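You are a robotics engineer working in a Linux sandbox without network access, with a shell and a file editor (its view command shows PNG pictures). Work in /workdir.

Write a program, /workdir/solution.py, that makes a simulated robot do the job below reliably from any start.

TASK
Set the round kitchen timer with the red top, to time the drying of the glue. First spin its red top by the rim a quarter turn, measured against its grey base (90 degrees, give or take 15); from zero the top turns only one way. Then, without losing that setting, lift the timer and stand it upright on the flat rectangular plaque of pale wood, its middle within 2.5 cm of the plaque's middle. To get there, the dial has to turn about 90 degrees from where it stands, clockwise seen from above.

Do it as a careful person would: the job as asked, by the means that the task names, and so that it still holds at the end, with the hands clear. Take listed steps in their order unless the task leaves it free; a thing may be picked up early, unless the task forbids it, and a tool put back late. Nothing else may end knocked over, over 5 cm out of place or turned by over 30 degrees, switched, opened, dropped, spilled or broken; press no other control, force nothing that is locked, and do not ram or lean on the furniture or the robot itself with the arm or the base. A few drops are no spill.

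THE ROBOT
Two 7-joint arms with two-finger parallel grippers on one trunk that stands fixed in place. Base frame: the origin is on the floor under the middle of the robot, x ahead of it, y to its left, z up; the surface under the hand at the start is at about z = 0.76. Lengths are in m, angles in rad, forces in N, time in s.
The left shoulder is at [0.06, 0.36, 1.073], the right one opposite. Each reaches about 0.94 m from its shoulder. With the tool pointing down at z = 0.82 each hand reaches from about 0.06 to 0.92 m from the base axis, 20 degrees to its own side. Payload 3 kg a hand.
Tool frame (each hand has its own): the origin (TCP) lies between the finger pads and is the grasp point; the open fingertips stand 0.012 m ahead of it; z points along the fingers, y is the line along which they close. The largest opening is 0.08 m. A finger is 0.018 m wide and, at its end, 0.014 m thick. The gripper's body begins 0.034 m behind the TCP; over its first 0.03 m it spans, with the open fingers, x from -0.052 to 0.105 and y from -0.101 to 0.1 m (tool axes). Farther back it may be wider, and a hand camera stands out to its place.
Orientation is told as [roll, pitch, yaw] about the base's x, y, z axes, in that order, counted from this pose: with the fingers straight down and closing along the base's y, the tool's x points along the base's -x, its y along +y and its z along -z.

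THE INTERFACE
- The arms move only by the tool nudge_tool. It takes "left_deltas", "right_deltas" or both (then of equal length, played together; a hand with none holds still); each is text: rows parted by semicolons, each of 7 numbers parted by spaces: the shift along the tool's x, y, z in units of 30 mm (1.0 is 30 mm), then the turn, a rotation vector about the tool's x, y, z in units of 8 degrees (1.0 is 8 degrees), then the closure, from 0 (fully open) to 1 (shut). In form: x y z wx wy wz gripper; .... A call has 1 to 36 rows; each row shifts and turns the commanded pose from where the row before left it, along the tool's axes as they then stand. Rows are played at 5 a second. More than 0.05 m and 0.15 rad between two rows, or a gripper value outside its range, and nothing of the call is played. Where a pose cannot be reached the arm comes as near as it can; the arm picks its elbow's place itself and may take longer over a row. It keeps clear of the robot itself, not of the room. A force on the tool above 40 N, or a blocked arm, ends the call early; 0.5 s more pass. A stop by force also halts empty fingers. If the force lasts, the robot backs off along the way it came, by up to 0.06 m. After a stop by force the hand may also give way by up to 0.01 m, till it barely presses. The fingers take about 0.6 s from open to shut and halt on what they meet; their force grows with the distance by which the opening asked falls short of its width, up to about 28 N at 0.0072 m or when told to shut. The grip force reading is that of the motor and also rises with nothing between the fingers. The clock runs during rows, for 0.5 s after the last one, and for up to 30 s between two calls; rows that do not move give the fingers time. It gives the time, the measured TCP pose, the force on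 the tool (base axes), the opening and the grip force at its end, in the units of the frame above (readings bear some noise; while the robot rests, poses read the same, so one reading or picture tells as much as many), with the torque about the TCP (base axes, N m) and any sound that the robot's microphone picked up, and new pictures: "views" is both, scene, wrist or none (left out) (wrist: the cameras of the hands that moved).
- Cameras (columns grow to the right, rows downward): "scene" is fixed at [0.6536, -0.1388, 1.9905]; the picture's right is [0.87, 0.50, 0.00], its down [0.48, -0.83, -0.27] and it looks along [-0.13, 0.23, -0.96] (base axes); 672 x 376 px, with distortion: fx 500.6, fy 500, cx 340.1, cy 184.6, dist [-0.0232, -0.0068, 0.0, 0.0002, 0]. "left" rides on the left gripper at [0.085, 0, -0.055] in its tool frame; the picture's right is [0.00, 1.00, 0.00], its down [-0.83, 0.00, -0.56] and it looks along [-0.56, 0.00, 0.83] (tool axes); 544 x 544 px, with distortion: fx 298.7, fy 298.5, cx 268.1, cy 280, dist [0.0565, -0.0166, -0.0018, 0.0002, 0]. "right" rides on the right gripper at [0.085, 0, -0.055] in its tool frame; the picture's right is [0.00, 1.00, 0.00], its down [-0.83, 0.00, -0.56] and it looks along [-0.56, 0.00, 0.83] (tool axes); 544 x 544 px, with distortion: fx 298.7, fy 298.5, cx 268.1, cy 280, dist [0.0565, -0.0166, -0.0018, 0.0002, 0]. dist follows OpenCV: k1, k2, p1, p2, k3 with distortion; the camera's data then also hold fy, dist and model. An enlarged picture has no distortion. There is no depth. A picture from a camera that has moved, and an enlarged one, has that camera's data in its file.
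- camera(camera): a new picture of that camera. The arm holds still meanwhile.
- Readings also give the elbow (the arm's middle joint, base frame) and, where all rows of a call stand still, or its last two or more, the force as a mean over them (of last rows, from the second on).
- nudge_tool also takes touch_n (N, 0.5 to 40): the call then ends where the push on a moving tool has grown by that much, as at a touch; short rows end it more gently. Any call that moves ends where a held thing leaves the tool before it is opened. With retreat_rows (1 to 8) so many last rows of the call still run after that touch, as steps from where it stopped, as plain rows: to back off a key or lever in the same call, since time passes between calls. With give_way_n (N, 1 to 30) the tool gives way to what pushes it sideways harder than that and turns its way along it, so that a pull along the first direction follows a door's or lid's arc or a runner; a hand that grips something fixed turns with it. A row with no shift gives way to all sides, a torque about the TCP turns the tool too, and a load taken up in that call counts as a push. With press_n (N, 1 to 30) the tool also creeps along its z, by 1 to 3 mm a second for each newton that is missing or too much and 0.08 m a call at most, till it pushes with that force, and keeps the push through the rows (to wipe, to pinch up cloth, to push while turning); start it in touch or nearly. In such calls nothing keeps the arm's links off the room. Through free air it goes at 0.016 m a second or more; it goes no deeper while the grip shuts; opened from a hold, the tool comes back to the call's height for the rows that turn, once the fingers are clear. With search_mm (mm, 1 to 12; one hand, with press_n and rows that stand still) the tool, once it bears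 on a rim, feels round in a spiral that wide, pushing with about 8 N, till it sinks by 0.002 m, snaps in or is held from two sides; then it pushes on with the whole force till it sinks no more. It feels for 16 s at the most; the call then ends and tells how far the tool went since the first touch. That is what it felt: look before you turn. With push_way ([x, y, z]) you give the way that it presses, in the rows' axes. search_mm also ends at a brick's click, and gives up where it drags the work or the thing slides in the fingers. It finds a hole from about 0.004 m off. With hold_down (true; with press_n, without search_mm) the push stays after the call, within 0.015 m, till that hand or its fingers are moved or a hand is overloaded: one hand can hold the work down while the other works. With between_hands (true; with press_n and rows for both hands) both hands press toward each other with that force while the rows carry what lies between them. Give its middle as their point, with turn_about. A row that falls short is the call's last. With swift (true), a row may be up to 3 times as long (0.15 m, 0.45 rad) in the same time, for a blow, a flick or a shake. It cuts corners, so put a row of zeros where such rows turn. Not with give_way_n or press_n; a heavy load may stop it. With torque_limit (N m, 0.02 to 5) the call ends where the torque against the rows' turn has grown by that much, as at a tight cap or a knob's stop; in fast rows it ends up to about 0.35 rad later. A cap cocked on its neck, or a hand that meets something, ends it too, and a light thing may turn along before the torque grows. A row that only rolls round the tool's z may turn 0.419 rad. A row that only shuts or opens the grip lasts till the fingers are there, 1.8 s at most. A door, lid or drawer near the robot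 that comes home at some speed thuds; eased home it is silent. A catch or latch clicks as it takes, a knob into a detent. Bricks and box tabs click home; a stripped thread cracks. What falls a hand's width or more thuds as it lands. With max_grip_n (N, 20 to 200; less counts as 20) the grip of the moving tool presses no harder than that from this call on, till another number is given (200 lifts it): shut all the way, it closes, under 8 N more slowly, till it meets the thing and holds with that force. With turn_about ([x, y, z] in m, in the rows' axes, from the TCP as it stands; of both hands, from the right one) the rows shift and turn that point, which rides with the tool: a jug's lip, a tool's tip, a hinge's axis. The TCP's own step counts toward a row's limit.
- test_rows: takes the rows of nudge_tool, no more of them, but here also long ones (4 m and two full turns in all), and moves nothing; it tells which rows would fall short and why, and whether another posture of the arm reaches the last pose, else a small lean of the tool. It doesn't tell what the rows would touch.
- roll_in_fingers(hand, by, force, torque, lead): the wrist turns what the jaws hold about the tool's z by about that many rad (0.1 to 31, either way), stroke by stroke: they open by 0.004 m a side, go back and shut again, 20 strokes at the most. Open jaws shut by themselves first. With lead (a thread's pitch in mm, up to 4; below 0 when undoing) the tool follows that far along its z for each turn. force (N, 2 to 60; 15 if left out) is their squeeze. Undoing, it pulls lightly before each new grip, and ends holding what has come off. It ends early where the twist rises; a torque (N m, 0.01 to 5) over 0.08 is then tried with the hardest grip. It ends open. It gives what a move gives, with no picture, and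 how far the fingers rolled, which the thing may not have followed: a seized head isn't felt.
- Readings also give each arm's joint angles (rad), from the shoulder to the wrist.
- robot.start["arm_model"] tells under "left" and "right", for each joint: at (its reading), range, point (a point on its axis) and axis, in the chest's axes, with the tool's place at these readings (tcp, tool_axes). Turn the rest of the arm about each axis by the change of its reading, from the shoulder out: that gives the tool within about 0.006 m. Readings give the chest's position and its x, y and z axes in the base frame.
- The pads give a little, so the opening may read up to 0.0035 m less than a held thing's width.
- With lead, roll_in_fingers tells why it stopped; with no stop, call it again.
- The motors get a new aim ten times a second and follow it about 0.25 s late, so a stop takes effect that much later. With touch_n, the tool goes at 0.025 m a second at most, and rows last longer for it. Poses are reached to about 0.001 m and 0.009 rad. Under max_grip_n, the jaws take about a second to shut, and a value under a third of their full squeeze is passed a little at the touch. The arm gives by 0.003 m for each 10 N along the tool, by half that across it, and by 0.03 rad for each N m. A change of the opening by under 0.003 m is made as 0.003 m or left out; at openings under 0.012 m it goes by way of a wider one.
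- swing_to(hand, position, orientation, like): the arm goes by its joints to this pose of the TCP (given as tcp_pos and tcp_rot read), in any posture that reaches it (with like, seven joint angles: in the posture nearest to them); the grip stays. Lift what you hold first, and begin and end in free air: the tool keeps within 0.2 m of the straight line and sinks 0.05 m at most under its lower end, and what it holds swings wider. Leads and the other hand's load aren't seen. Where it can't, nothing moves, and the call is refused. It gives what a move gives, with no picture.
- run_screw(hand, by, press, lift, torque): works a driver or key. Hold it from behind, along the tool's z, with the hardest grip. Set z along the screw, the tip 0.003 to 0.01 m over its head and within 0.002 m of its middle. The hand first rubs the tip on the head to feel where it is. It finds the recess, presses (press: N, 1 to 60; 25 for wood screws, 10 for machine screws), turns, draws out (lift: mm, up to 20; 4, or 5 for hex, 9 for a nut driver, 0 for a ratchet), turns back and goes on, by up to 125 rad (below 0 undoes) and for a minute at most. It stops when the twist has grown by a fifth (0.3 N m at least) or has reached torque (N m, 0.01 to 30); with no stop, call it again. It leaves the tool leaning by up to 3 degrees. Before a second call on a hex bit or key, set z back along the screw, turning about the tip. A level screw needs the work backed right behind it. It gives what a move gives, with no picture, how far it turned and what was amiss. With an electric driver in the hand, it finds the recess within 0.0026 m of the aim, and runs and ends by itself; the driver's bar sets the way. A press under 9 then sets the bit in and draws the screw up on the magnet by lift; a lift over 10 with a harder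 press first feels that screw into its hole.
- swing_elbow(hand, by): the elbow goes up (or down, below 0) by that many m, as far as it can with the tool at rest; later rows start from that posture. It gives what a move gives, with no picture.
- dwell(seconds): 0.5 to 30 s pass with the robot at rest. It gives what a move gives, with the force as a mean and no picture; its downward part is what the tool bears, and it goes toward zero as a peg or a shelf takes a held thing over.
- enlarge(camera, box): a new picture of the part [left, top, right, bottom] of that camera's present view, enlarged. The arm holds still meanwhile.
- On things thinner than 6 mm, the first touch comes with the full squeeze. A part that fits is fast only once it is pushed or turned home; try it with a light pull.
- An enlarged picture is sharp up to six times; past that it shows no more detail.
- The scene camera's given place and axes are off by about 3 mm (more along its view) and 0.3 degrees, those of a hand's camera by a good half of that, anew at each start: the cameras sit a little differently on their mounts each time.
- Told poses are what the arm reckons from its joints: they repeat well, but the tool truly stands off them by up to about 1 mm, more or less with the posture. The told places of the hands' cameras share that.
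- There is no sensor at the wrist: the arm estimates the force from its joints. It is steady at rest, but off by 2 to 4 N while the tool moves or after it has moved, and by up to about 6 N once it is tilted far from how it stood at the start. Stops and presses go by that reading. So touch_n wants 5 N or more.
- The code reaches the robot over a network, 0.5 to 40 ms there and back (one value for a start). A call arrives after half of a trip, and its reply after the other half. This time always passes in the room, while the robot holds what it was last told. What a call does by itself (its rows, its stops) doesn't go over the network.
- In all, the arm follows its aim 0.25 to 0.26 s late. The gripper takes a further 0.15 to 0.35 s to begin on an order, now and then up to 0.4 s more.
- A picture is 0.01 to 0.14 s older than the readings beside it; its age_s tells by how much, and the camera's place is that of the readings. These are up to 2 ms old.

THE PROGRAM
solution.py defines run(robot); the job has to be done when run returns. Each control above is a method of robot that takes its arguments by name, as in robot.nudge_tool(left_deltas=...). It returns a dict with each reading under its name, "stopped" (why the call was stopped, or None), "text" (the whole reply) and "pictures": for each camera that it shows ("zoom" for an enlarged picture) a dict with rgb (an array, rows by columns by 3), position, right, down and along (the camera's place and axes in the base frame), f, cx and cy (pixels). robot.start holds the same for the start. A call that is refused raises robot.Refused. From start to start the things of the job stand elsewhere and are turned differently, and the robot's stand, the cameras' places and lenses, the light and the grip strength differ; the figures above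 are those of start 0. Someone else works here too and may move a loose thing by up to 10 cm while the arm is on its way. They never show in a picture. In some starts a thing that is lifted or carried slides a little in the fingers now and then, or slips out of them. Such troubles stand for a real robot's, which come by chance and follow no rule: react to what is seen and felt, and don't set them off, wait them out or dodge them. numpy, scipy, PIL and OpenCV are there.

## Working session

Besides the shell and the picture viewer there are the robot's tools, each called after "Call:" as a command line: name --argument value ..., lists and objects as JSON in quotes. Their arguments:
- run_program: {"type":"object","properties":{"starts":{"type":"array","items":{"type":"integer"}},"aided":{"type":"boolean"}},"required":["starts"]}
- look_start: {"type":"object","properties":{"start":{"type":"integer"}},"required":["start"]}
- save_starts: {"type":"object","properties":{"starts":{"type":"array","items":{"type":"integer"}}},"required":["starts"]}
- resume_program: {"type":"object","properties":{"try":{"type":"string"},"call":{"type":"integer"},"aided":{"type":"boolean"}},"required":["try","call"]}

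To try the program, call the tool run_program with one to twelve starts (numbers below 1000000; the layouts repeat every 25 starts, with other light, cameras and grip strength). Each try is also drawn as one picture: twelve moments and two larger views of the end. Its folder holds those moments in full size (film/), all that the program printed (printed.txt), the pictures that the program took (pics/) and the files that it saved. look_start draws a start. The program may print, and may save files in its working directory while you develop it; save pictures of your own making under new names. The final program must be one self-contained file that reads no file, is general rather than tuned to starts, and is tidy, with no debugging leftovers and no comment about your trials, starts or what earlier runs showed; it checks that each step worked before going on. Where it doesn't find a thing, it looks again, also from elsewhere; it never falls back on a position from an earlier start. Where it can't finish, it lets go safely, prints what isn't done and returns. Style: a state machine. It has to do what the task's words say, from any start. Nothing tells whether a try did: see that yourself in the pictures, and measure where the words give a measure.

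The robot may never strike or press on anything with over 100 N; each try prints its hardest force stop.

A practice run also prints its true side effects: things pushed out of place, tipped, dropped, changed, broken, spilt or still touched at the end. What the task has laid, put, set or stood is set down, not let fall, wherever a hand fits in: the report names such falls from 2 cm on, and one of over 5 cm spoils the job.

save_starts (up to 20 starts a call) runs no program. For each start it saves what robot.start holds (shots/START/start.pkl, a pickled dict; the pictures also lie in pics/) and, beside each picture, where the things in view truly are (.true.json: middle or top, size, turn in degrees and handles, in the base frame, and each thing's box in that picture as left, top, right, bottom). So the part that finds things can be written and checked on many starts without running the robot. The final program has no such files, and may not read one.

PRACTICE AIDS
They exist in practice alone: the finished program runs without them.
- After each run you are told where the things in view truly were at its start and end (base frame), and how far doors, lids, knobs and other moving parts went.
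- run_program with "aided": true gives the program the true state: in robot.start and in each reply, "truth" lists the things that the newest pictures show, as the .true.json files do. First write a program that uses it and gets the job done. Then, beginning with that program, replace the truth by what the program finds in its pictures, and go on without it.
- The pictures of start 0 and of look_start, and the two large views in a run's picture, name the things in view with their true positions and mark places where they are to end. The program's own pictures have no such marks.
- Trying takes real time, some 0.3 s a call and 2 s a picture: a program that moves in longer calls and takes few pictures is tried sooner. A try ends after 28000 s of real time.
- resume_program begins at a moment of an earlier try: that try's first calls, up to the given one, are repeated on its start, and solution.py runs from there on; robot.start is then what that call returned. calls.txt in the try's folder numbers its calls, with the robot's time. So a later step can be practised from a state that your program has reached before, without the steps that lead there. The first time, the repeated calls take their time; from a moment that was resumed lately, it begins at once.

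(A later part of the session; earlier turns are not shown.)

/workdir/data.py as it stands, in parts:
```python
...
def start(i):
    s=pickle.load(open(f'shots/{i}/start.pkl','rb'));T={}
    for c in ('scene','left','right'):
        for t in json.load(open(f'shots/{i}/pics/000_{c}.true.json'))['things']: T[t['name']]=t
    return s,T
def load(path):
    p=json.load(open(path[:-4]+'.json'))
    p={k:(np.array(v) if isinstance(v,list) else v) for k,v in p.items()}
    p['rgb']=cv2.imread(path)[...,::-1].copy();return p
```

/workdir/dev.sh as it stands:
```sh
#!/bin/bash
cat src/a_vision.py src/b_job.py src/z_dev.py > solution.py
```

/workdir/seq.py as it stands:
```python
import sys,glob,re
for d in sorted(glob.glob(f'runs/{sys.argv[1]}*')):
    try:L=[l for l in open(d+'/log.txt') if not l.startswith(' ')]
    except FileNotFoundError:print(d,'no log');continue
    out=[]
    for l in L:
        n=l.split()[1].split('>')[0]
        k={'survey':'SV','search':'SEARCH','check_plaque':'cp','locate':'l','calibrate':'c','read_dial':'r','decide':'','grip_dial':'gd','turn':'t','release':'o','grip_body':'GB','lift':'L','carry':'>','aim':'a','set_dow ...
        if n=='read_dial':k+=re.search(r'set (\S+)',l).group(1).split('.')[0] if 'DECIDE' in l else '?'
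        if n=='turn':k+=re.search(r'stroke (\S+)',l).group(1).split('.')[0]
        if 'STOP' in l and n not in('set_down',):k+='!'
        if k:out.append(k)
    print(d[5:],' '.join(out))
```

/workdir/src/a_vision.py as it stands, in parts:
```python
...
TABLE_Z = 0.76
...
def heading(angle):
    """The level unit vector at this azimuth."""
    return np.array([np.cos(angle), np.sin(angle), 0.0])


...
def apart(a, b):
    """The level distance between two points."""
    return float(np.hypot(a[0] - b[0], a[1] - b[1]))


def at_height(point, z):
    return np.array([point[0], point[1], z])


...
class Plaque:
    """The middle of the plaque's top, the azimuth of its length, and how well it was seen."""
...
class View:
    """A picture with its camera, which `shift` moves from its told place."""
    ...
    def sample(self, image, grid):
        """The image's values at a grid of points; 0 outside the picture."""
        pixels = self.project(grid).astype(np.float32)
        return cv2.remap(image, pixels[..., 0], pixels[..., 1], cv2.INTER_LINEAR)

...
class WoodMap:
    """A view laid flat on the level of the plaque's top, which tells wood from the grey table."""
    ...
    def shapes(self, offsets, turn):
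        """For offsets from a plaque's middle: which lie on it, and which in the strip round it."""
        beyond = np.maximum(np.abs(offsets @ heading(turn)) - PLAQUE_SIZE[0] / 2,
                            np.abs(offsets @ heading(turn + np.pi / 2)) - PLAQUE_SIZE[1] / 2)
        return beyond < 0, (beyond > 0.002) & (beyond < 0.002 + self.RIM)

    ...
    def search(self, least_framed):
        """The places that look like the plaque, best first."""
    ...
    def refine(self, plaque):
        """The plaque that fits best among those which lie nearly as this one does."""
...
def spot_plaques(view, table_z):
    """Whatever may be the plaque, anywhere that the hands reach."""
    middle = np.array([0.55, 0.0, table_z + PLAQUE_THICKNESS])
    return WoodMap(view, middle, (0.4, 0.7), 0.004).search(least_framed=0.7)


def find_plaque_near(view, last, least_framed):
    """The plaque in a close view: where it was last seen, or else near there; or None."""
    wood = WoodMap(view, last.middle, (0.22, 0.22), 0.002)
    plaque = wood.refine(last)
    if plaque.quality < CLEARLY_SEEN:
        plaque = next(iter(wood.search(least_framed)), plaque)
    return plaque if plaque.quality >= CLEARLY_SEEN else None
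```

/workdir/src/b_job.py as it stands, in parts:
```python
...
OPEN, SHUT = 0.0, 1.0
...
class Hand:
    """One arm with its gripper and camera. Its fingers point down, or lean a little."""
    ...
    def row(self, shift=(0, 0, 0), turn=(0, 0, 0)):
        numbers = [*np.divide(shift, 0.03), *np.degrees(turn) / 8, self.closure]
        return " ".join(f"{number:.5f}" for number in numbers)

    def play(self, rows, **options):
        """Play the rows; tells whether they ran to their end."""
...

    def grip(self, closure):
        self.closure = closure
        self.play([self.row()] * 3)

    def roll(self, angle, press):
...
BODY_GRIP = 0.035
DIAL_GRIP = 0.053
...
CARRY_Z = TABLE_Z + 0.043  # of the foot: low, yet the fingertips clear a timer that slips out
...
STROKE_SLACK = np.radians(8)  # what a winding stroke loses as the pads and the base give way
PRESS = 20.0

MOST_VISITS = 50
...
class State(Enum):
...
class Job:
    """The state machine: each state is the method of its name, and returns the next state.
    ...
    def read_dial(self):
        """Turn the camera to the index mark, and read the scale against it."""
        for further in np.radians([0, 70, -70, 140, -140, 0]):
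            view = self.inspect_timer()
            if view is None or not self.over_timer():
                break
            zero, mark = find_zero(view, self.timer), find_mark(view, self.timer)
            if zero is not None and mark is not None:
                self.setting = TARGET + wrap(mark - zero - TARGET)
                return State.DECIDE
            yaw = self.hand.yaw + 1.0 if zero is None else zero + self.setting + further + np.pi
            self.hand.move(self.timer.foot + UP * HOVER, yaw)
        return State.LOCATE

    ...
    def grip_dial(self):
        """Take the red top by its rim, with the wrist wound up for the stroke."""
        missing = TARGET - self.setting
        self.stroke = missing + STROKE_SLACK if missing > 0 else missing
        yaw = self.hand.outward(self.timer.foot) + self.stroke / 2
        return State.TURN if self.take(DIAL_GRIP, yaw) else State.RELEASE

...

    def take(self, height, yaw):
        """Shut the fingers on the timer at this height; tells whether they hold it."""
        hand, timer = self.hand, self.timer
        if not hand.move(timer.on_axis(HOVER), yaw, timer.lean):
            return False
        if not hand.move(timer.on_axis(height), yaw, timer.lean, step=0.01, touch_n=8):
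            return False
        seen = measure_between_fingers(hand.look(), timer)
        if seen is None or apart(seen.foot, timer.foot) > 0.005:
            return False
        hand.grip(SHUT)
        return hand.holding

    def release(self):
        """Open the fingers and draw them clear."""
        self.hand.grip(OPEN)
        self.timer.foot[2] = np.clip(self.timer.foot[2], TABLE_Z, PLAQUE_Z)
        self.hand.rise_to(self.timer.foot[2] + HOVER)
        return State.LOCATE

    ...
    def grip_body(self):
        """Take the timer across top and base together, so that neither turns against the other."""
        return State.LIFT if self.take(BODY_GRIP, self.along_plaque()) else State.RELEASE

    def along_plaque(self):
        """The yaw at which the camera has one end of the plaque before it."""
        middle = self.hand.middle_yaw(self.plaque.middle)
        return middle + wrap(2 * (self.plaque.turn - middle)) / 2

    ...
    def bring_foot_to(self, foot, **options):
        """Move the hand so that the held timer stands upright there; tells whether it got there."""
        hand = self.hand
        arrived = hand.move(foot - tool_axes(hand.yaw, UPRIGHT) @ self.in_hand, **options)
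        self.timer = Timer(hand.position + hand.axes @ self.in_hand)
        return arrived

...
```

```bash
cd /workdir && for s in 56 61; do grep -B3 -A1 'turn>' runs/012_start$s/log.txt | cut -c1-250; done; echo; grep -h -B1 'turn>' runs/01[12]*/log.txt | grep 'n11' | cut -c1-140
```

```text
    28.6 n3 {} [495.1 306.  812.6] rot[0.0, -0.002, 0.777] F[-0.2, -1.6, -0.5] g61.0 40.5 
28.6 grip_dial>TURN l [495 306 813] y0.78 g61.0 T[495.2 306.1 759.9] 0
    30.6 n11 {'press_n': 20.0} [497.4 305.7 812.6] rot[-0.004, -0.003, 0.457] F[-0.3, -1.6, -0.9] g61.0 39.4 stopped in row 8 (left hand): the force on the tool passed its limit at 40 N (the readings are from after the stop); the commanded pose is no
30.6 turn>RELEASE l [497 306 813] y0.46 g61.0 T[495.2 306.1 759.9] 0 stroke 103.0 F[-0.3, -1.6, -0.9] STOP row 8 (left hand): the force on the tool passed its limit a
    32.2 n3 {} [497.6 305.9 812.7] rot[-0.004, -0.003, 0.457] F[0.3, -1.9, -0.8] g79.9 0.2 stops so far: 1, the hardest at 40 N
--
    51.8 n3 {} [498.6 304.3 812.7] rot[0.0, 0.003, 0.689] F[-0.5, -1.7, -0.4] g61.0 40.5 stops so far: 1, the hardest at 40 N
51.8 grip_dial>TURN l [499 304 813] y0.69 g61.0 T[499.1 305.3 760.1] 0
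    54.5 n10 {'press_n': 20.0} [501.3 304.1 812.5] rot[-0.003, -0.007, -0.944] F[2.9, -3.2, 15.0] g61.3 39.8 stops so far: 1, the hardest at 40 N
54.5 turn>RELEASE l [501 304 812] y-0.94 g61.3 T[499.1 305.3 760.1] 0 stroke 94.0 F[2.9, -3.2, 15.0]
    56.5 n3 {} [501.1 304.2 812.4] rot[-0.002, -0.007, -0.944] F[-0.4, -1.9, -1.0] g79.9 0.1 stops so far: 1, the hardest at 40 N
--
    70.1 n3 {} [502.4 303.1 813.2] rot[-0.002, -0.002, 0.185] F[-1.1, -1.1, -1.8] g60.8 40.2 stops so far: 1, the hardest at 40 N
70.1 grip_dial>TURN l [502 303 813] y0.18 g60.8 T[502.6 302.9 760.2] 0
    72.1 n7 {'press_n': 20.0} [505.7 301.  812.5] rot[-0.002, -0.008, -0.443] F[2.3, -2.6, 14.2] g60.8 40.1 stops so far: 1, the hardest at 40 N
72.1 turn>RELEASE l [506 301 812] y-0.44 g60.8 T[502.6 302.9 760.2] 0 stroke 36.0 F[2.3, -2.6, 14.2]
    73.9 n3 {} [505.8 301.2 812.5] rot[-0.002, -0.01, -0.443] F[0.0, -1.2, -0.7] g79.7 0.1 stops so far: 1, the hardest at 40 N
--
    89.9 n3 {} [506.  300.  812.7] rot[-0.003, -0.002, 0.023] F[-0.9, -1.8, -0.7] g61.0 39.5 stops so far: 1, the hardest at 40 N
89.9 grip_dial>TURN l [506 300 813] y0.02 g61.0 T[505.7 300.6 760.1] 0
    91.7 n6 {'press_n': 20.0} [508.5 299.3 812.6] rot[-0.004, -0.01, -0.291] F[-1.1, -3.4, 18.4] g61.0 39.7 stops so far: 1, the hardest at 40 N
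91.7 turn>RELEASE l [508 299 813] y-0.29 g61.0 T[505.7 300.6 760.1] 0 stroke 18.2 F[-1.1, -3.4, 18.4]
    93.8 n3 {} [508.5 299.3 812.5] rot[-0.002, -0.012, -0.293] F[-1.0, -1.3, -0.4] g79.9 0.0 stops so far: 1, the hardest at 40 N
    27.9 n3 {} [459.4 142.4 812.9] rot[0.005, -0.002, 0.394] F[0.3, 0.3, 0.6] g60.7 44.2 
27.9 grip_dial>TURN l [459 142 813] y0.39 g60.7 T[459.6 142.7 759.8] 0
    29.9 n11 {'press_n': 20.0} [461.2 142.2 812.8] rot[0.004, -0.005, 0.183] F[-0.6, 0.5, -0.2] g60.7 44.1 stopped in row 8 (left hand): the force on the tool passed its limit at 40 N (the readings are from after the stop); the commanded pose is now 
29.9 turn>RELEASE l [461 142 813] y0.18 g60.7 T[459.6 142.7 759.8] 0 stroke 102.8 F[-0.6, 0.5, -0.2] STOP row 8 (left hand): the force on the tool passed its limit a
    31.4 n3 {} [461.1 142.2 812.8] rot[0.004, -0.005, 0.183] F[-0.9, 0.8, -0.2] g79.7 0.1 stops so far: 1, the hardest at 40 N
--
    48.5 n3 {} [461.9 141.  813.5] rot[-0.004, 0.0, 0.346] F[-0.4, 0.7, 1.3] g60.9 43.6 stops so far: 1, the hardest at 40 N
48.5 grip_dial>TURN l [462 141 814] y0.35 g60.9 T[461.2 142.  759.9] 0
    51.2 n10 {'press_n': 20.0} [463.9 140.1 813.5] rot[-0.004, -0.009, -1.342] F[1.7, -2.3, 14.8] g60.9 44.1 stops so far: 1, the hardest at 40 N
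51.2 turn>RELEASE l [464 140 814] y-1.34 g60.9 T[461.2 142.  759.9] 0 stroke 96.8 F[1.7, -2.3, 14.8]
    53.2 n3 {} [463.8 140.3 813.4] rot[-0.004, -0.009, -1.342] F[-0.9, -0.4, -0.3] g79.9 0.1 stops so far: 1, the hardest at 40 N
--
    62.9 n3 {} [462.3 139.2 812.5] rot[0.002, 0.006, -0.234] F[-1.4, -1.0, 0.3] g60.9 44.6 stops so far: 1, the hardest at 40 N
62.9 grip_dial>TURN l [462 139 812] y-0.23 g60.9 T[463.1 138.9 759.9] 0
    64.8 n7 {'press_n': 20.0} [464.3 138.1 812.5] rot[0.0, -0.003, -0.766] F[-4.3, -0.5, 22.5] g60.9 44.3 stops so far: 1, the hardest at 40 N
64.8 turn>RELEASE l [464 138 812] y-0.77 g60.9 T[463.1 138.9 759.9] 0 stroke 30.5 F[-4.3, -0.5, 22.5]
    66.8 n3 {} [464.1 138.3 812.4] rot[0.002, -0.005, -0.766] F[-1.3, -0.1, 0.3] g79.9 0.1 stops so far: 1, the hardest at 40 N

    32.5 n11 {'press_n': 20.0} [515.9 219.9 813.1] rot[0.0, -0.005, -1.201] F[1.5, -1.2, 17.8] g60.8 41.0 
    25.3 n11 {'press_n': 20.0} [524.6 206.9 812.9] rot[0.002, -0.011, -0.014] F[2.5, 2.4, 15.3] g60.9 40.7 
    31.2 n11 {'press_n': 20.0} [458.2 -87.6 812.1] rot[-0.011, -0.014, -0.293] F[3.2, 1.7, 19.0] g61.0 29.1 
    26.3 n11 {'press_n': 20.0} [502.7 299.1 812.5] rot[-0.002, -0.004, -1.023] F[1.7, -0.6, 18.6] g61.2 32.4 
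    24.5 n11 {'press_n': 20.0} [659.6 -85.6 812.7] rot[0.005, -0.009, -0.471] F[0.3, -1.3, 17.1] g60.9 26.1 
    30.4 n11 {'press_n': 20.0} [360.4  62.8 812.6] rot[0.0, -0.009, 0.061] F[3.3, 1.9, 17.5] g60.9 37.0 
    30.9 n11 {'press_n': 20.0} [582.5 290.2 813.1] rot[0.0, -0.006, -1.031] F[-1.0, -1.8, 23.1] g60.8 35.5 
    29.7 n11 {'press_n': 20.0} [464.8  21.9 812.7] rot[-0.002, -0.002, -0.139] F[-3.6, -6.0, 24.3] g60.9 39.5 
    47.3 n11 {'press_n': 20.0} [474.1 232.  813.1] rot[-0.002, -0.005, -1.192] F[-1.8, -2.3, 20.9] g60.8 43.4 
    33.8 n11 {'press_n': 20.0} [404.  186.8 813.7] rot[0.005, -0.009, 0.112] F[-1.6, -3.4, 24.0] g60.7 43.8 
    30.8 n11 {'press_n': 20.0} [473.6  31.7 812.2] rot[-0.005, -0.007, -0.14] F[-1.3, -8.1, 21.1] g60.7 36.0 
    32.3 n11 {'press_n': 20.0} [497.6 312.3 812.6] rot[-0.002, -0.007, -1.005] F[1.2, -0.3, 22.5] g61.3 27.4 
    30.2 n11 {'press_n': 20.0} [359.6  62.5 812.8] rot[-0.002, -0.005, 0.072] F[0.4, -0.8, 18.9] g60.9 37.0 
    31.7 n11 {'press_n': 20.0} [501.9 -25.3 813.2] rot[-0.003, -0.01, -0.246] F[0.9, -1.2, 22.2] g60.9 40.0 
    36.2 n11 {'press_n': 20.0} [452.5 251.5 813.8] rot[0.002, -0.012, 0.105] F[1.4, 0.8, 19.2] g60.7 43.9 
    30.6 n11 {'press_n': 20.0} [497.4 305.7 812.6] rot[-0.004, -0.003, 0.457] F[-0.3, -1.6, -0.9] g61.0 39.4 stopped in row 8 (left hand): t
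    31.4 n11 {'press_n': 20.0} [535.6 216.1 812. ] rot[0.007, 0.0, -1.194] F[-4.5, 1.4, 22.0] g60.9 44.5 
    27.4 n11 {'press_n': 20.0} [502.3 266.7 813.1] rot[0.0, -0.014, 0.066] F[2.2, -0.1, 18.0] g61.1 32.4 
    27.9 n11 {'press_n': 20.0} [469.   -9.3 813.4] rot[-0.004, -0.005, -1.625] F[-4.9, -2.1, 23.1] g60.9 41.5 
    33.9 n11 {'press_n': 20.0} [463.7 215.7 813.1] rot[0.002, -0.01, 0.056] F[1.6, -0.2, 19.6] g61.3 30.0 
    29.9 n11 {'press_n': 20.0} [461.2 142.2 812.8] rot[0.004, -0.005, 0.183] F[-0.6, 0.5, -0.2] g60.7 44.1 stopped in row 8 (left hand): the
    32.3 n11 {'press_n': 20.0} [642.8  28.4 812.7] rot[0.002, -0.007, -1.415] F[0.6, -0.1, 17.9] g61.0 27.8 
```

```bash
cd /workdir && python3 - <<'E'
s=open('src/b_job.py').read()
def rep(a,b):
    global s
    assert s.count(a)==1,(s.count(a),a)
    s=s.replace(a,b)
rep('''    def grip(self, closure):
        self.closure = closure
        self.play([self.row()] * 3)
''','''    def open(self):
        self.closure = OPEN
        self.play([self.row()] * 3)

    def shut(self, squeeze):
        """Shut the fingers with this force at most; tells whether they hold the timer."""
        self.closure = SHUT
        self.play([self.row()] * 3, max_grip_n=squeeze)
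        return self.holding
''')
s=s.replace("hand.grip(OPEN)","hand.open()")
rep('''        hand.grip(SHUT)
        return hand.holding
''','''        return hand.shut(squeeze)
''')
rep("def take(self, height, yaw):","def take(self, height, yaw, squeeze):")
rep("self.take(DIAL_GRIP, yaw)","self.take(DIAL_GRIP, yaw, DIAL_SQUEEZE)")
rep("self.take(BODY_GRIP, self.along_plaque())","self.take(BODY_GRIP, self.along_plaque(), FULL_SQUEEZE)")
rep('''PRESS = 20.0
''','''
# Forces.
PRESS = 20.0
DIAL_SQUEEZE = 26.0  # light enough for the base to settle flat on the table
FULL_SQUEEZE = 200.0
''')
open('src/b_job.py','w').write(s)
E
./dev.sh
```

```text
(no output)
```

Call:
run_program --starts '[56,61,44,50]'

```text
start 56: the program ran to its end; ended at 80 s after 76 calls; force stops 0; side effects: none; picture: runs/013_start56/film.png
truly, at the start (base frame, m): dial middle [0.494, 0.307, 0.808], turned to 0.0 degrees (shut 0.0, open 355.0); kitchen timer middle [0.494, 0.307, 0.777], turned -177.0 degrees; wooden plaque middle [0.525, -0.037, 0.764], turned 36.0 degrees; wooden craft stick middle [0.66, 0.105, 0.761], turned -4.0 degrees; sanding block middle [0.73, -0.18, 0.775], turned 0.0 degrees; low spacer block middle [0.663, 0.401, 0.768], turned -97.0 degrees; large wooden heart middle [0.809, 0.04, 0.761], turned -85.0 degrees; glass mixing mat middle [0.663, 0.268, 0.762], turned -90.0 degrees
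truly, at the end (base frame, m): dial middle [0.524, -0.034, 0.817], turned to 85.8 degrees (shut 0.0, open 355.0); kitchen timer middle [0.524, -0.034, 0.786], turned 152.0 degrees; wooden plaque middle [0.525, -0.038, 0.764], turned 36.0 degrees; wooden craft stick middle [0.66, 0.105, 0.761], turned -4.0 degrees; sanding block middle [0.73, -0.18, 0.775], turned 0.0 degrees; large wooden heart middle [0.809, 0.04, 0.761], turned -85.0 degrees; glass mixing mat middle [0.663, 0.268, 0.762], turned -90.0 degrees; art brush middle [0.87, -0.05, 0.765], turned 0.0 degrees; art brush middle [0.87, -0.078, 0.765], turned 0.0 degrees; art brush middle [0.87, -0.106, 0.765], turned 0.0 degrees; pen cap middle [0.844, 0.16, 0.765], turned 180.0 degrees; sponge middle [0.9, -0.185, 0.776]; black fine-liner pen middle [0.843, 0.215, 0.765], turned 180.0 degrees; tin of gilding wax middle [0.92, 0.1, 0.768], turned -90.0 degrees
truly, parts that move: dial turns from 0 (shut) to 355 (open) degrees: 0 at the start, 0 to 88.1 on the way, 85.8 at the end
Done: the dial reads 87 degrees, and the timer stands 3 mm from the middle of the plaque.

start 61: the program ran to its end; ended at 73 s after 74 calls; force stops 0; side effects: none; picture: runs/013_start61/film.png
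truly, at the start (base frame, m): dial middle [0.46, 0.143, 0.808], turned to 0.0 degrees (shut 0.0, open 355.0); kitchen timer middle [0.46, 0.143, 0.777], turned -164.0 degrees; wooden plaque middle [0.426, -0.049, 0.764], turned -88.0 degrees; low spacer block middle [0.713, 0.351, 0.768], turned -97.0 degrees; glass mixing mat middle [0.713, 0.218, 0.762], turned -90.0 degrees; vintage label card middle [0.77, 0.412, 0.76], turned -91.0 degrees; wooden craft stick middle [0.71, 0.055, 0.761], turned -4.0 degrees; coral ranunculus middle [0.806, 0.455, 0.777], turned -90.0 degrees; white daisy middle [0.817, 0.425, 0.769], turned -90.0 degrees; sprig of pearl buds middle [0.85, 0.324, 0.765], turned -90.0 degrees; rolled paper rose middle [0.869, 0.331, 0.768], turned -90.0 degrees; peach daisy middle [0.896, 0.304, 0.784], turned -90.0 degrees; white rosebud middle [0.896, 0.342, 0.774], turned -90.0 degrees; sanding block middle [0.78, -0.23, 0.775], turned 0.0 degrees; peach daisy middle [0.898, 0.418, 0.777], turned -90.0 degrees; black fine-liner pen middle [0.893, 0.165, 0.765], turned 180.0 degrees
truly, at the end (base frame, m): dial middle [0.425, -0.052, 0.817], turned to 91.4 degrees (shut 0.0, open 355.0); kitchen timer middle [0.425, -0.052, 0.786], turned 162.0 degrees; wooden plaque middle [0.426, -0.05, 0.764], turned -88.0 degrees; wooden craft stick middle [0.71, 0.055, 0.761], turned -4.0 degrees; glass mixing mat middle [0.713, 0.218, 0.762], turned -90.0 degrees; sanding block middle [0.78, -0.23, 0.775], turned 0.0 degrees
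truly, parts that move: dial turns from 0 (shut) to 355 (open) degrees: 0 at the start, 0 to 93.6 on the way, 91.4 at the end
Done: the dial reads 92 degrees, and the timer stands 4 mm from the middle of the plaque.

start 44: the program ran to its end; ended at 101 s after 78 calls; force stops 0; side effects: none; picture: runs/013_start44/film.png
truly, at the start (base frame, m): dial middle [0.57, 0.228, 0.808], turned to 0.0 degrees (shut 0.0, open 355.0); kitchen timer middle [0.57, 0.228, 0.777], turned 62.0 degrees; wooden plaque middle [0.426, -0.125, 0.764], turned 134.0 degrees; low spacer block middle [0.713, 0.351, 0.768], turned -97.0 degrees; glass mixing mat middle [0.713, 0.218, 0.762], turned -90.0 degrees; vintage label card middle [0.77, 0.412, 0.76], turned -91.0 degrees; coral ranunculus middle [0.806, 0.455, 0.777], turned -90.0 degrees; white daisy middle [0.817, 0.425, 0.769], turned -90.0 degrees; sprig of pearl buds middle [0.85, 0.324, 0.765], turned -90.0 degrees; rolled paper rose middle [0.869, 0.331, 0.768], turned -90.0 degrees; wooden craft stick middle [0.71, 0.055, 0.761], turned -4.0 degrees; white rosebud middle [0.896, 0.342, 0.774], turned -90.0 degrees; peach daisy middle [0.896, 0.304, 0.784], turned -90.0 degrees; tall support block middle [0.805, 0.639, 0.853], turned -90.0 degrees; peach daisy middle [0.898, 0.418, 0.777], turned -90.0 degrees
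truly, at the end (base frame, m): dial middle [0.425, -0.122, 0.817], turned to 86.1 degrees (shut 0.0, open 355.0); kitchen timer middle [0.425, -0.122, 0.786], turned 52.0 degrees; wooden plaque middle [0.427, -0.126, 0.764], turned 134.0 degrees; wooden craft stick middle [0.71, 0.055, 0.761], turned -4.0 degrees; sanding block middle [0.78, -0.23, 0.775], turned 0.0 degrees
truly, parts that move: dial turns from 0 (shut) to 355 (open) degrees: 0 at the start, 0 to 92.1 on the way, 86.1 at the end
Done: the dial reads 87 degrees, and the timer stands 2 mm from the middle of the plaque.

start 50: the program ran to its end; ended at 77 s after 73 calls; force stops 0; side effects: none; picture: runs/013_start50/film.png
truly, at the start (base frame, m): dial middle [0.581, 0.292, 0.808], turned to 0.0 degrees (shut 0.0, open 355.0); kitchen timer middle [0.581, 0.292, 0.777], turned -124.0 degrees; wooden plaque middle [0.465, -0.042, 0.764], turned 173.0 degrees; low spacer block middle [0.763, 0.401, 0.768], turned -97.0 degrees; wooden craft stick middle [0.76, 0.105, 0.761], turned -4.0 degrees; glass mixing mat middle [0.763, 0.268, 0.762], turned -90.0 degrees; vintage label card middle [0.82, 0.462, 0.76], turned -91.0 degrees; sanding block middle [0.83, -0.18, 0.775], turned 0.0 degrees; coral ranunculus middle [0.856, 0.505, 0.777], turned -90.0 degrees
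truly, at the end (base frame, m): dial middle [0.464, -0.042, 0.817], turned to 91.4 degrees (shut 0.0, open 355.0); kitchen timer middle [0.464, -0.042, 0.786], turned -154.0 degrees; wooden plaque middle [0.465, -0.043, 0.764], turned 173.0 degrees; wooden craft stick middle [0.76, 0.105, 0.761], turned -4.0 degrees
truly, parts that move: dial turns from 0 (shut) to 355 (open) degrees: 0 at the start, 0 to 93.8 on the way, 91.4 at the end
Done: the dial reads 92 degrees, and the timer stands 2 mm from the middle of the plaque.
```

```bash
cd /workdir && python3 seq.py 013; grep -h -B1 'turn>' runs/013*/log.txt | grep press_n | cut -c1-140
```

```text
013_start44 SV cp l c l r-0 gd t103 o l r? l r88 GB L > > > > a d o l r87 v
013_start50 SV cp l c l r0 gd t103 o l r82 gd t20 o l r93 GB L > > > > a d o l r91 v
013_start56 SV cp l c l r0 gd t103 o l r84 gd t19 o l r87 GB L > > > > a d o l r86 v
013_start61 SV cp l l c l r0 gd t103 o l r77 gd t25 o l r92 GB L > > > a d o l r92 v
    30.9 n11 {'press_n': 20.0} [572.9 226.5 811. ] rot[0.005, -0.009, -1.155] F[-0.5, 1.1, 22.1] g61.0 24.1 
    31.9 n11 {'press_n': 20.0} [581.8 289.8 812.1] rot[0.0, -0.003, -1.033] F[-2.2, -6.1, 22.2] g61.2 21.0 
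    45.9 n7 {'press_n': 20.0} [584.6 288.7 812.3] rot[0.0, -0.011, -0.314] F[-0.5, -3.3, 18.6] g61.3 21.2 
    31.2 n11 {'press_n': 20.0} [497.5 303.8 812.2] rot[0.007, -0.007, -1.019] F[-3.4, -5.7, 22.2] g61.3 24.2 
    48.2 n6 {'press_n': 20.0} [500.3 302.9 812.5] rot[0.0, -0.007, -0.288] F[0.2, -3.1, 19.0] g61.0 23.8 
    31.0 n11 {'press_n': 20.0} [460.7 140.4 812.3] rot[-0.002, -0.007, -1.398] F[0.2, -2.8, 18.0] g60.9 26.6 
    45.3 n7 {'press_n': 20.0} [462.3 137.  812.3] rot[0.0, -0.009, -0.729] F[0.7, 2.4, 20.4] g61.4 23.8 
```

```bash
cd /workdir && grep -A14 'turn>' runs/013_start44/log.txt | cut -c1-150; ls runs/013_start44/pics | grep zoom.png | tr '\n' ' '
```

```text
30.9 turn>RELEASE l [573 226 811] y-1.15 g61.0 T[570.  226.7 759.9] 0 stroke 103.5 F[-0.5, 1.1, 22.1]
    33.0 n3 {} [572.5 226.6 810.9] rot[0.005, -0.007, -1.155] F[1.5, 0.5, -0.2] g80.0 0.0 
    34.4 n4 {} [570.4 226.8 845.6] rot[0.0, -0.003, -1.162] F[0.9, 1.4, -1.6] g80.0 0.0 
34.4 release>LOCATE l [570 227 846] y-1.16 g80.0 T[570.  226.7 760. ] 0
    35.3 n2 {} [570.3 226.7 854.6] rot[0.0, -0.003, -1.162] F[1.9, 1.6, -1.1] g80.0 0.0 
    36.2 n2 {} [569.9 226.5 854.9] rot[0.0, -0.003, -1.162] F[-0.4, 1.6, -1.2] g80.0 0.1 
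36.2 locate>READ_DIAL l [570 226 855] y-1.16 g80.0 T[572.7 225.5 760. ] 0
    38.6 n9 {} [572.5 225.8 855.8] rot[-0.002, -0.002, -0.164] F[0.5, -0.6, -1.6] g80.0 0.0 
    43.0 n19 {} [572.5 225.7 855.4] rot[-0.005, 0.004, -2.519] F[0.6, 0.1, -1.7] g80.0 0.1 
    49.6 n30 {} [573.2 225.3 855. ] rot[0.0, 0.005, 1.321] F[1.5, 0.2, 0.1] g80.0 0.0 
    54.4 n21 {} [572.7 225.7 855.3] rot[0.002, 0.002, -1.293] F[0.9, 0.4, -0.9] g80.0 0.0 
    57.4 n12 {} [572.5 225.9 855.1] rot[0.002, 0.004, 0.126] F[0.4, -0.4, -0.9] g80.0 0.0 
    63.8 n29 {} [572.9 225.4 855.5] rot[-0.004, 0.004, 2.674] F[1.6, -0.1, -1.1] g80.0 0.1 
63.8 read_dial>LOCATE l [573 225 856] y-3.61 g80.0 T[572.5 225.3 760.1] 0 set 95.0
    64.7 n2 {} [572.7 225.4 854.8] rot[0.004, -0.002, 2.674] F[0.4, -0.5, -1.2] g80.0 0.0 
010_zoom.png 013_zoom.png 016_zoom.png 018_zoom.png 032_zoom.png 034_zoom.png 037_zoom.png 041_zoom.png 045_zoom.png 048_zoom.png 052_zoom.png 057_zoom.png 059_zoom.png 083_zoom.png 085_zoom.png 089_zoom.png 
```

```bash
cd /workdir && python3 - <<'E'
s=open('src/b_job.py').read()
def rep(a,b):
    global s
    assert s.count(a)==1,(s.count(a),a)
    s=s.replace(a,b)
rep('''        for further in np.radians([0, 70, -70, 140, -140, 0]):
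''','''        detours = iter(np.radians([0, 70, -70, 140, -140]))  # from where the mark is expected
        for _ in range(8):
''')
rep("zero + self.setting + further + np.pi","zero + self.setting + next(detours, 0) + np.pi")
open('src/b_job.py','w').write(s)
E
cat > tv7.py <<'E'
import glob,pickle,sys
from multiprocessing import Pool
exec(open('src/a_vision.py').read())
cv2.setNumThreads(1)
def one(f):
    vd,last,lf,r=pickle.load(open(f,'rb'))
    v=View.__new__(View);v.__dict__=vd
    rng=np.random.default_rng(1);out=[]
    if r is None:return f,lf,None,[]
    r=Plaque(**r)
    # the plaque truly lies at r; the program believes it lies elsewhere
    for d in (0.025,0.04,0.06,0.08,0.10):
        for a in np.arange(0,6.28,0.785):
            p=Plaque(r.middle+d*heading(r.turn+a),r.turn+rng.choice([0,0.3,-0.3]),1)
            q=find_plaque_near(v,p,lf)
            out.append((d,round(np.degrees(a)),None if q is None else apart(q.middle,r.middle)))
    return f,lf,r.quality,out
if __name__=='__main__':
    fs=sorted(glob.glob('runs/01[23]_*/fp*.pkl'))
    with Pool(8) as P:
        for f,lf,q,out in P.imap(one,fs):
            print(f[5:],lf,q and round(q,2),'none',sum(o[2] is None for o in out),'bad',[(o[0],o[1],round(o[2]*1000)) for o in out if o[2] and o[2]>0.012][:8])
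E
nproc; time python3 tv7.py
```

```text
2
012_start49/fp0.pkl 0.7 0.95 none 0 bad []
012_start49/fp1.pkl 0.35 0.99 none 0 bad [(0.025, 0, 12), (0.025, 45, 13), (0.025, 180, 12), (0.025, 225, 13)]
012_start49/fp2.pkl 0.7 0.99 none 0 bad [(0.025, 180, 12)]
012_start51/fp0.pkl 0.7 0.96 none 0 bad [(0.025, 180, 12)]
012_start51/fp1.pkl 0.35 0.99 none 0 bad [(0.025, 0, 12), (0.025, 45, 13), (0.025, 180, 12)]
012_start51/fp2.pkl 0.7 0.99 none 0 bad [(0.025, 0, 12), (0.025, 180, 12)]
012_start53/fp0.pkl 0.7 0.97 none 0 bad []
012_start53/fp1.pkl 0.35 0.99 none 0 bad [(0.025, 225, 13)]
012_start53/fp2.pkl 0.7 0.98 none 0 bad []
012_start56/fp0.pkl 0.7 0.96 none 0 bad [(0.025, 180, 12)]
012_start56/fp1.pkl 0.35 0.98 none 0 bad [(0.025, 0, 12), (0.025, 135, 13), (0.025, 225, 13)]
012_start56/fp2.pkl 0.7 0.98 none 1 bad []
012_start57/fp0.pkl 0.7 0.96 none 0 bad [(0.025, 180, 12)]
012_start57/fp1.pkl 0.35 0.98 none 0 bad []
012_start57/fp2.pkl 0.7 0.99 none 0 bad [(0.025, 180, 12)]
012_start58/fp0.pkl 0.7 0.96 none 0 bad [(0.025, 0, 12)]
012_start58/fp1.pkl 0.35 0.98 none 0 bad [(0.025, 0, 13), (0.025, 180, 12), (0.025, 270, 12)]
012_start58/fp2.pkl 0.7 0.98 none 0 bad [(0.025, 180, 12)]
012_start59/fp0.pkl 0.7 0.96 none 0 bad [(0.025, 180, 13)]
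012_start59/fp1.pkl 0.35 0.98 none 0 bad [(0.025, 135, 12), (0.025, 180, 13), (0.025, 225, 12)]
012_start59/fp2.pkl 0.7 0.99 none 0 bad []
012_start60/fp0.pkl 0.7 0.96 none 0 bad []
012_start60/fp1.pkl 0.35 0.99 none 0 bad [(0.025, 0, 13), (0.025, 180, 13), (0.025, 270, 12)]
012_start60/fp2.pkl 0.7 0.99 none 0 bad []
012_start61/fp0.pkl 0.7 0.93 none 0 bad []
012_start61/fp1.pkl 0.35 0.95 none 0 bad [(0.025, 0, 13), (0.025, 180, 13)]
012_start61/fp2.pkl 0.7 0.99 none 0 bad [(0.025, 180, 13)]
012_start62/fp0.pkl 0.7 0.91 none 0 bad []
012_start62/fp1.pkl 0.35 0.95 none 0 bad [(0.025, 180, 12), (0.025, 225, 13)]
012_start62/fp2.pkl 0.7 0.95 none 0 bad [(0.025, 135, 12)]
013_start44/fp0.pkl 0.7 0.9 none 0 bad []
013_start44/fp1.pkl 0.35 0.91 none 0 bad [(0.025, 0, 35), (0.025, 135, 33), (0.025, 180, 12), (0.025, 270, 34), (0.025, 315, 33), (0.04, 0, 34), (0.04, 45, 34), (0.04, 135, 34)]
013_start44/fp2.pkl 0.7 0.86 none 0 bad []
013_start50/fp0.pkl 0.7 0.9 none 0 bad []
013_start50/fp1.pkl 0.35 0.98 none 0 bad [(0.025, 0, 25), (0.025, 45, 14), (0.025, 90, 13), (0.025, 135, 12), (0.025, 225, 12), (0.025, 315, 16), (0.04, 0, 40), (0.06, 0, 58)]
013_start50/fp2.pkl 0.7 0.98 none 0 bad [(0.025, 0, 25), (0.025, 225, 14), (0.025, 315, 16), (0.04, 0, 40), (0.06, 0, 60), (0.08, 0, 74)]
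013_start56/fp0.pkl 0.7 0.96 none 0 bad [(0.025, 180, 12)]
013_start56/fp1.pkl 0.35 0.99 none 0 bad [(0.025, 0, 12), (0.025, 135, 13)]
013_start56/fp2.pkl 0.7 0.97 none 1 bad []
013_start61/fp0.pkl 0.7 0.93 none 0 bad []
013_start61/fp1.pkl 0.35 0.95 none 0 bad [(0.025, 0, 13), (0.025, 180, 13), (0.025, 225, 12)]
013_start61/fp2.pkl 0.7 1.0 none 0 bad [(0.025, 180, 13)]
real	3m0.255s
user	5m50.949s
sys	0m5.324s
```

```bash
cd /workdir && cat > tv8.py <<'E'
import pickle,sys
exec(open('src/a_vision.py').read())
ims=[]
for f in sys.argv[1:]:
    vd,last,lf,r=pickle.load(open(f,'rb'));v=View.__new__(View);v.__dict__=vd;last=Plaque(**last)
    w=WoodMap(v,last.middle,(0.22,0.22),0.002)
    a=v.sample(v.rgb,w.grid)[...,::-1].copy()
    b=np.dstack([w.wood*255,w.wood*255,np.maximum(w.wood*255,~w.seen*60+~w.framed*60)]).astype(np.uint8)
    S=w.search(lf);print(f,[(np.round((q.middle-last.middle)[:2]*1000),round(q.quality,2)) for q in S],w.refine(last))
    for q in S[:1]:
        ins,rim=w.shapes(w.grid-q.middle,q.turn);b[rim,1]=128
    ims.append(np.vstack([cv2.resize(v.rgb[...,::-1],(220,220)),a[:220,:220],b[:220,:220]]))
cv2.imwrite('pics/wm.png',cv2.resize(np.hstack(ims),None,fx=1.4,fy=1.4))
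E
python3 tv8.py runs/013_start44/fp{1,2}.pkl runs/013_start50/fp{1,2}.pkl
```

```text
runs/013_start44/fp1.pkl [(array([-24.,  24.]), 0.77)] Plaque(middle=array([ 0.424, -0.124,  0.769]), turn=np.float64(2.356194490192345), quality=0.9085708260536194)
runs/013_start44/fp2.pkl [(array([ 2., -4.]), 0.86)] Plaque(middle=array([ 0.424, -0.126,  0.769]), turn=np.float64(2.356194490192345), quality=0.8623044490814209)
runs/013_start50/fp1.pkl [(array([-2.,  0.]), 0.97), (array([-72.,   8.]), 0.85)] Plaque(middle=array([ 0.462, -0.042,  0.769]), turn=np.float64(3.001966313430247), quality=0.9757035970687866)
runs/013_start50/fp2.pkl [(array([-2.,  0.]), 0.97)] Plaque(middle=array([ 0.462, -0.044,  0.769]), turn=np.float64(3.001966313430247), quality=0.9828822612762451)
```

View /workdir/pics/wm.png

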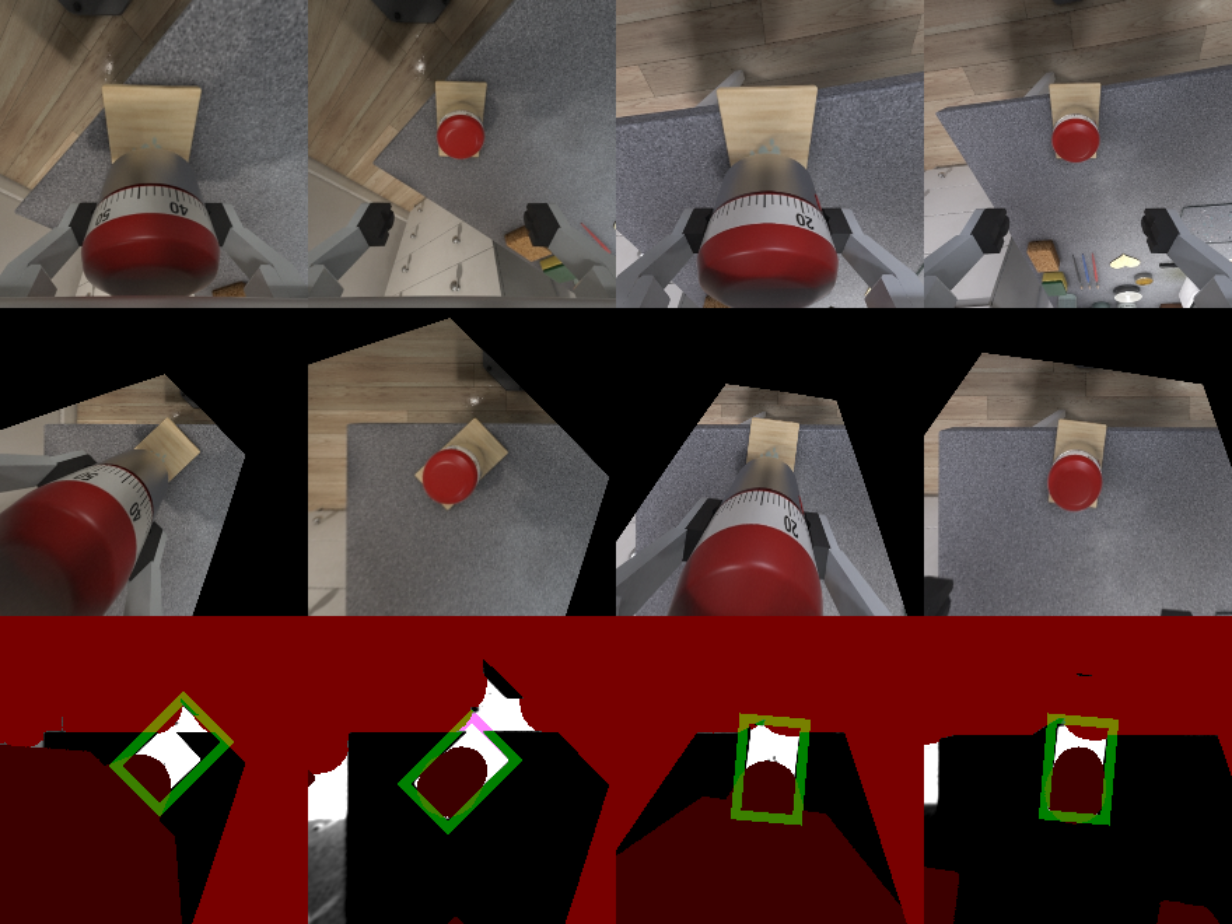

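```bash
cd /workdir && python3 - <<'E'
s=open('src/a_vision.py').read()
def rep(a,b):
    global s
    assert s.count(a)==1,(s.count(a),a)
    s=s.replace(a,b)
rep('''    plaque = wood.refine(last)
''','''    plaque = wood.refine(last)
    if apart(plaque.middle, last.middle) > 0.01:
        plaque = wood.refine(plaque)
''')
open('src/a_vision.py','w').write(s)
E
cat > src/y_force.py <<'E'


_SC = {(0.426, -0.028): 'blind', (0.475, -0.176): 0.037, (0.52, -0.083): 0.045, (0.441, -0.248): 0.056,
       (0.566, -0.044): 'moved', (0.568, -0.172): 'relay', (0.604, -0.239): 'giveup'}
_st = {}
_run0, _note0, _aim0, _lift0 = Job.run, Job.note, Job.aim, Job.lift
def _run(self):
    p = spot_plaques(View(self.robot.start['pictures']['scene']), TABLE_Z)[0].middle
    _st['s'] = _SC[min(_SC, key=lambda k: apart(k, p))]
    print('scenario', _st['s'])
    if _st['s'] == 'relay':
        Hand.REACH = 0.66
    _run0(self)
def _note(self, view):
    if _st['s'] == 'blind' and view.size[0] == 672:
        view.rgb = view.rgb * 0
    return _note0(self, view)
def _aim(self):
    if _st['s'] == 'giveup':
        return State.GIVE_UP
    if isinstance(_st['s'], float) and not _st.get('done'):
        _st['done'] = 1
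        side = heading(self.plaque.turn + np.pi / 2); side *= np.sign(side[1])
        self.bring_foot_to(at_height(self.plaque.middle + _st['s'] * side, CARRY_Z))
        return State.RELEASE
    return _aim0(self)
def _lift(self):
    if _st['s'] == 'moved' and not _st.get('done'):
        _st['done'] = 1
        self.plaque = Plaque(self.plaque.middle + [-0.04, -0.07, 0], self.plaque.turn + 0.3, 1)
    return _lift0(self)
Job.run, Job.note, Job.aim, Job.lift = _run, _note, _aim, _lift
E
cat src/a_vision.py src/b_job.py src/y_force.py src/z_dev.py > solution.py
```

```text
(no output)
```

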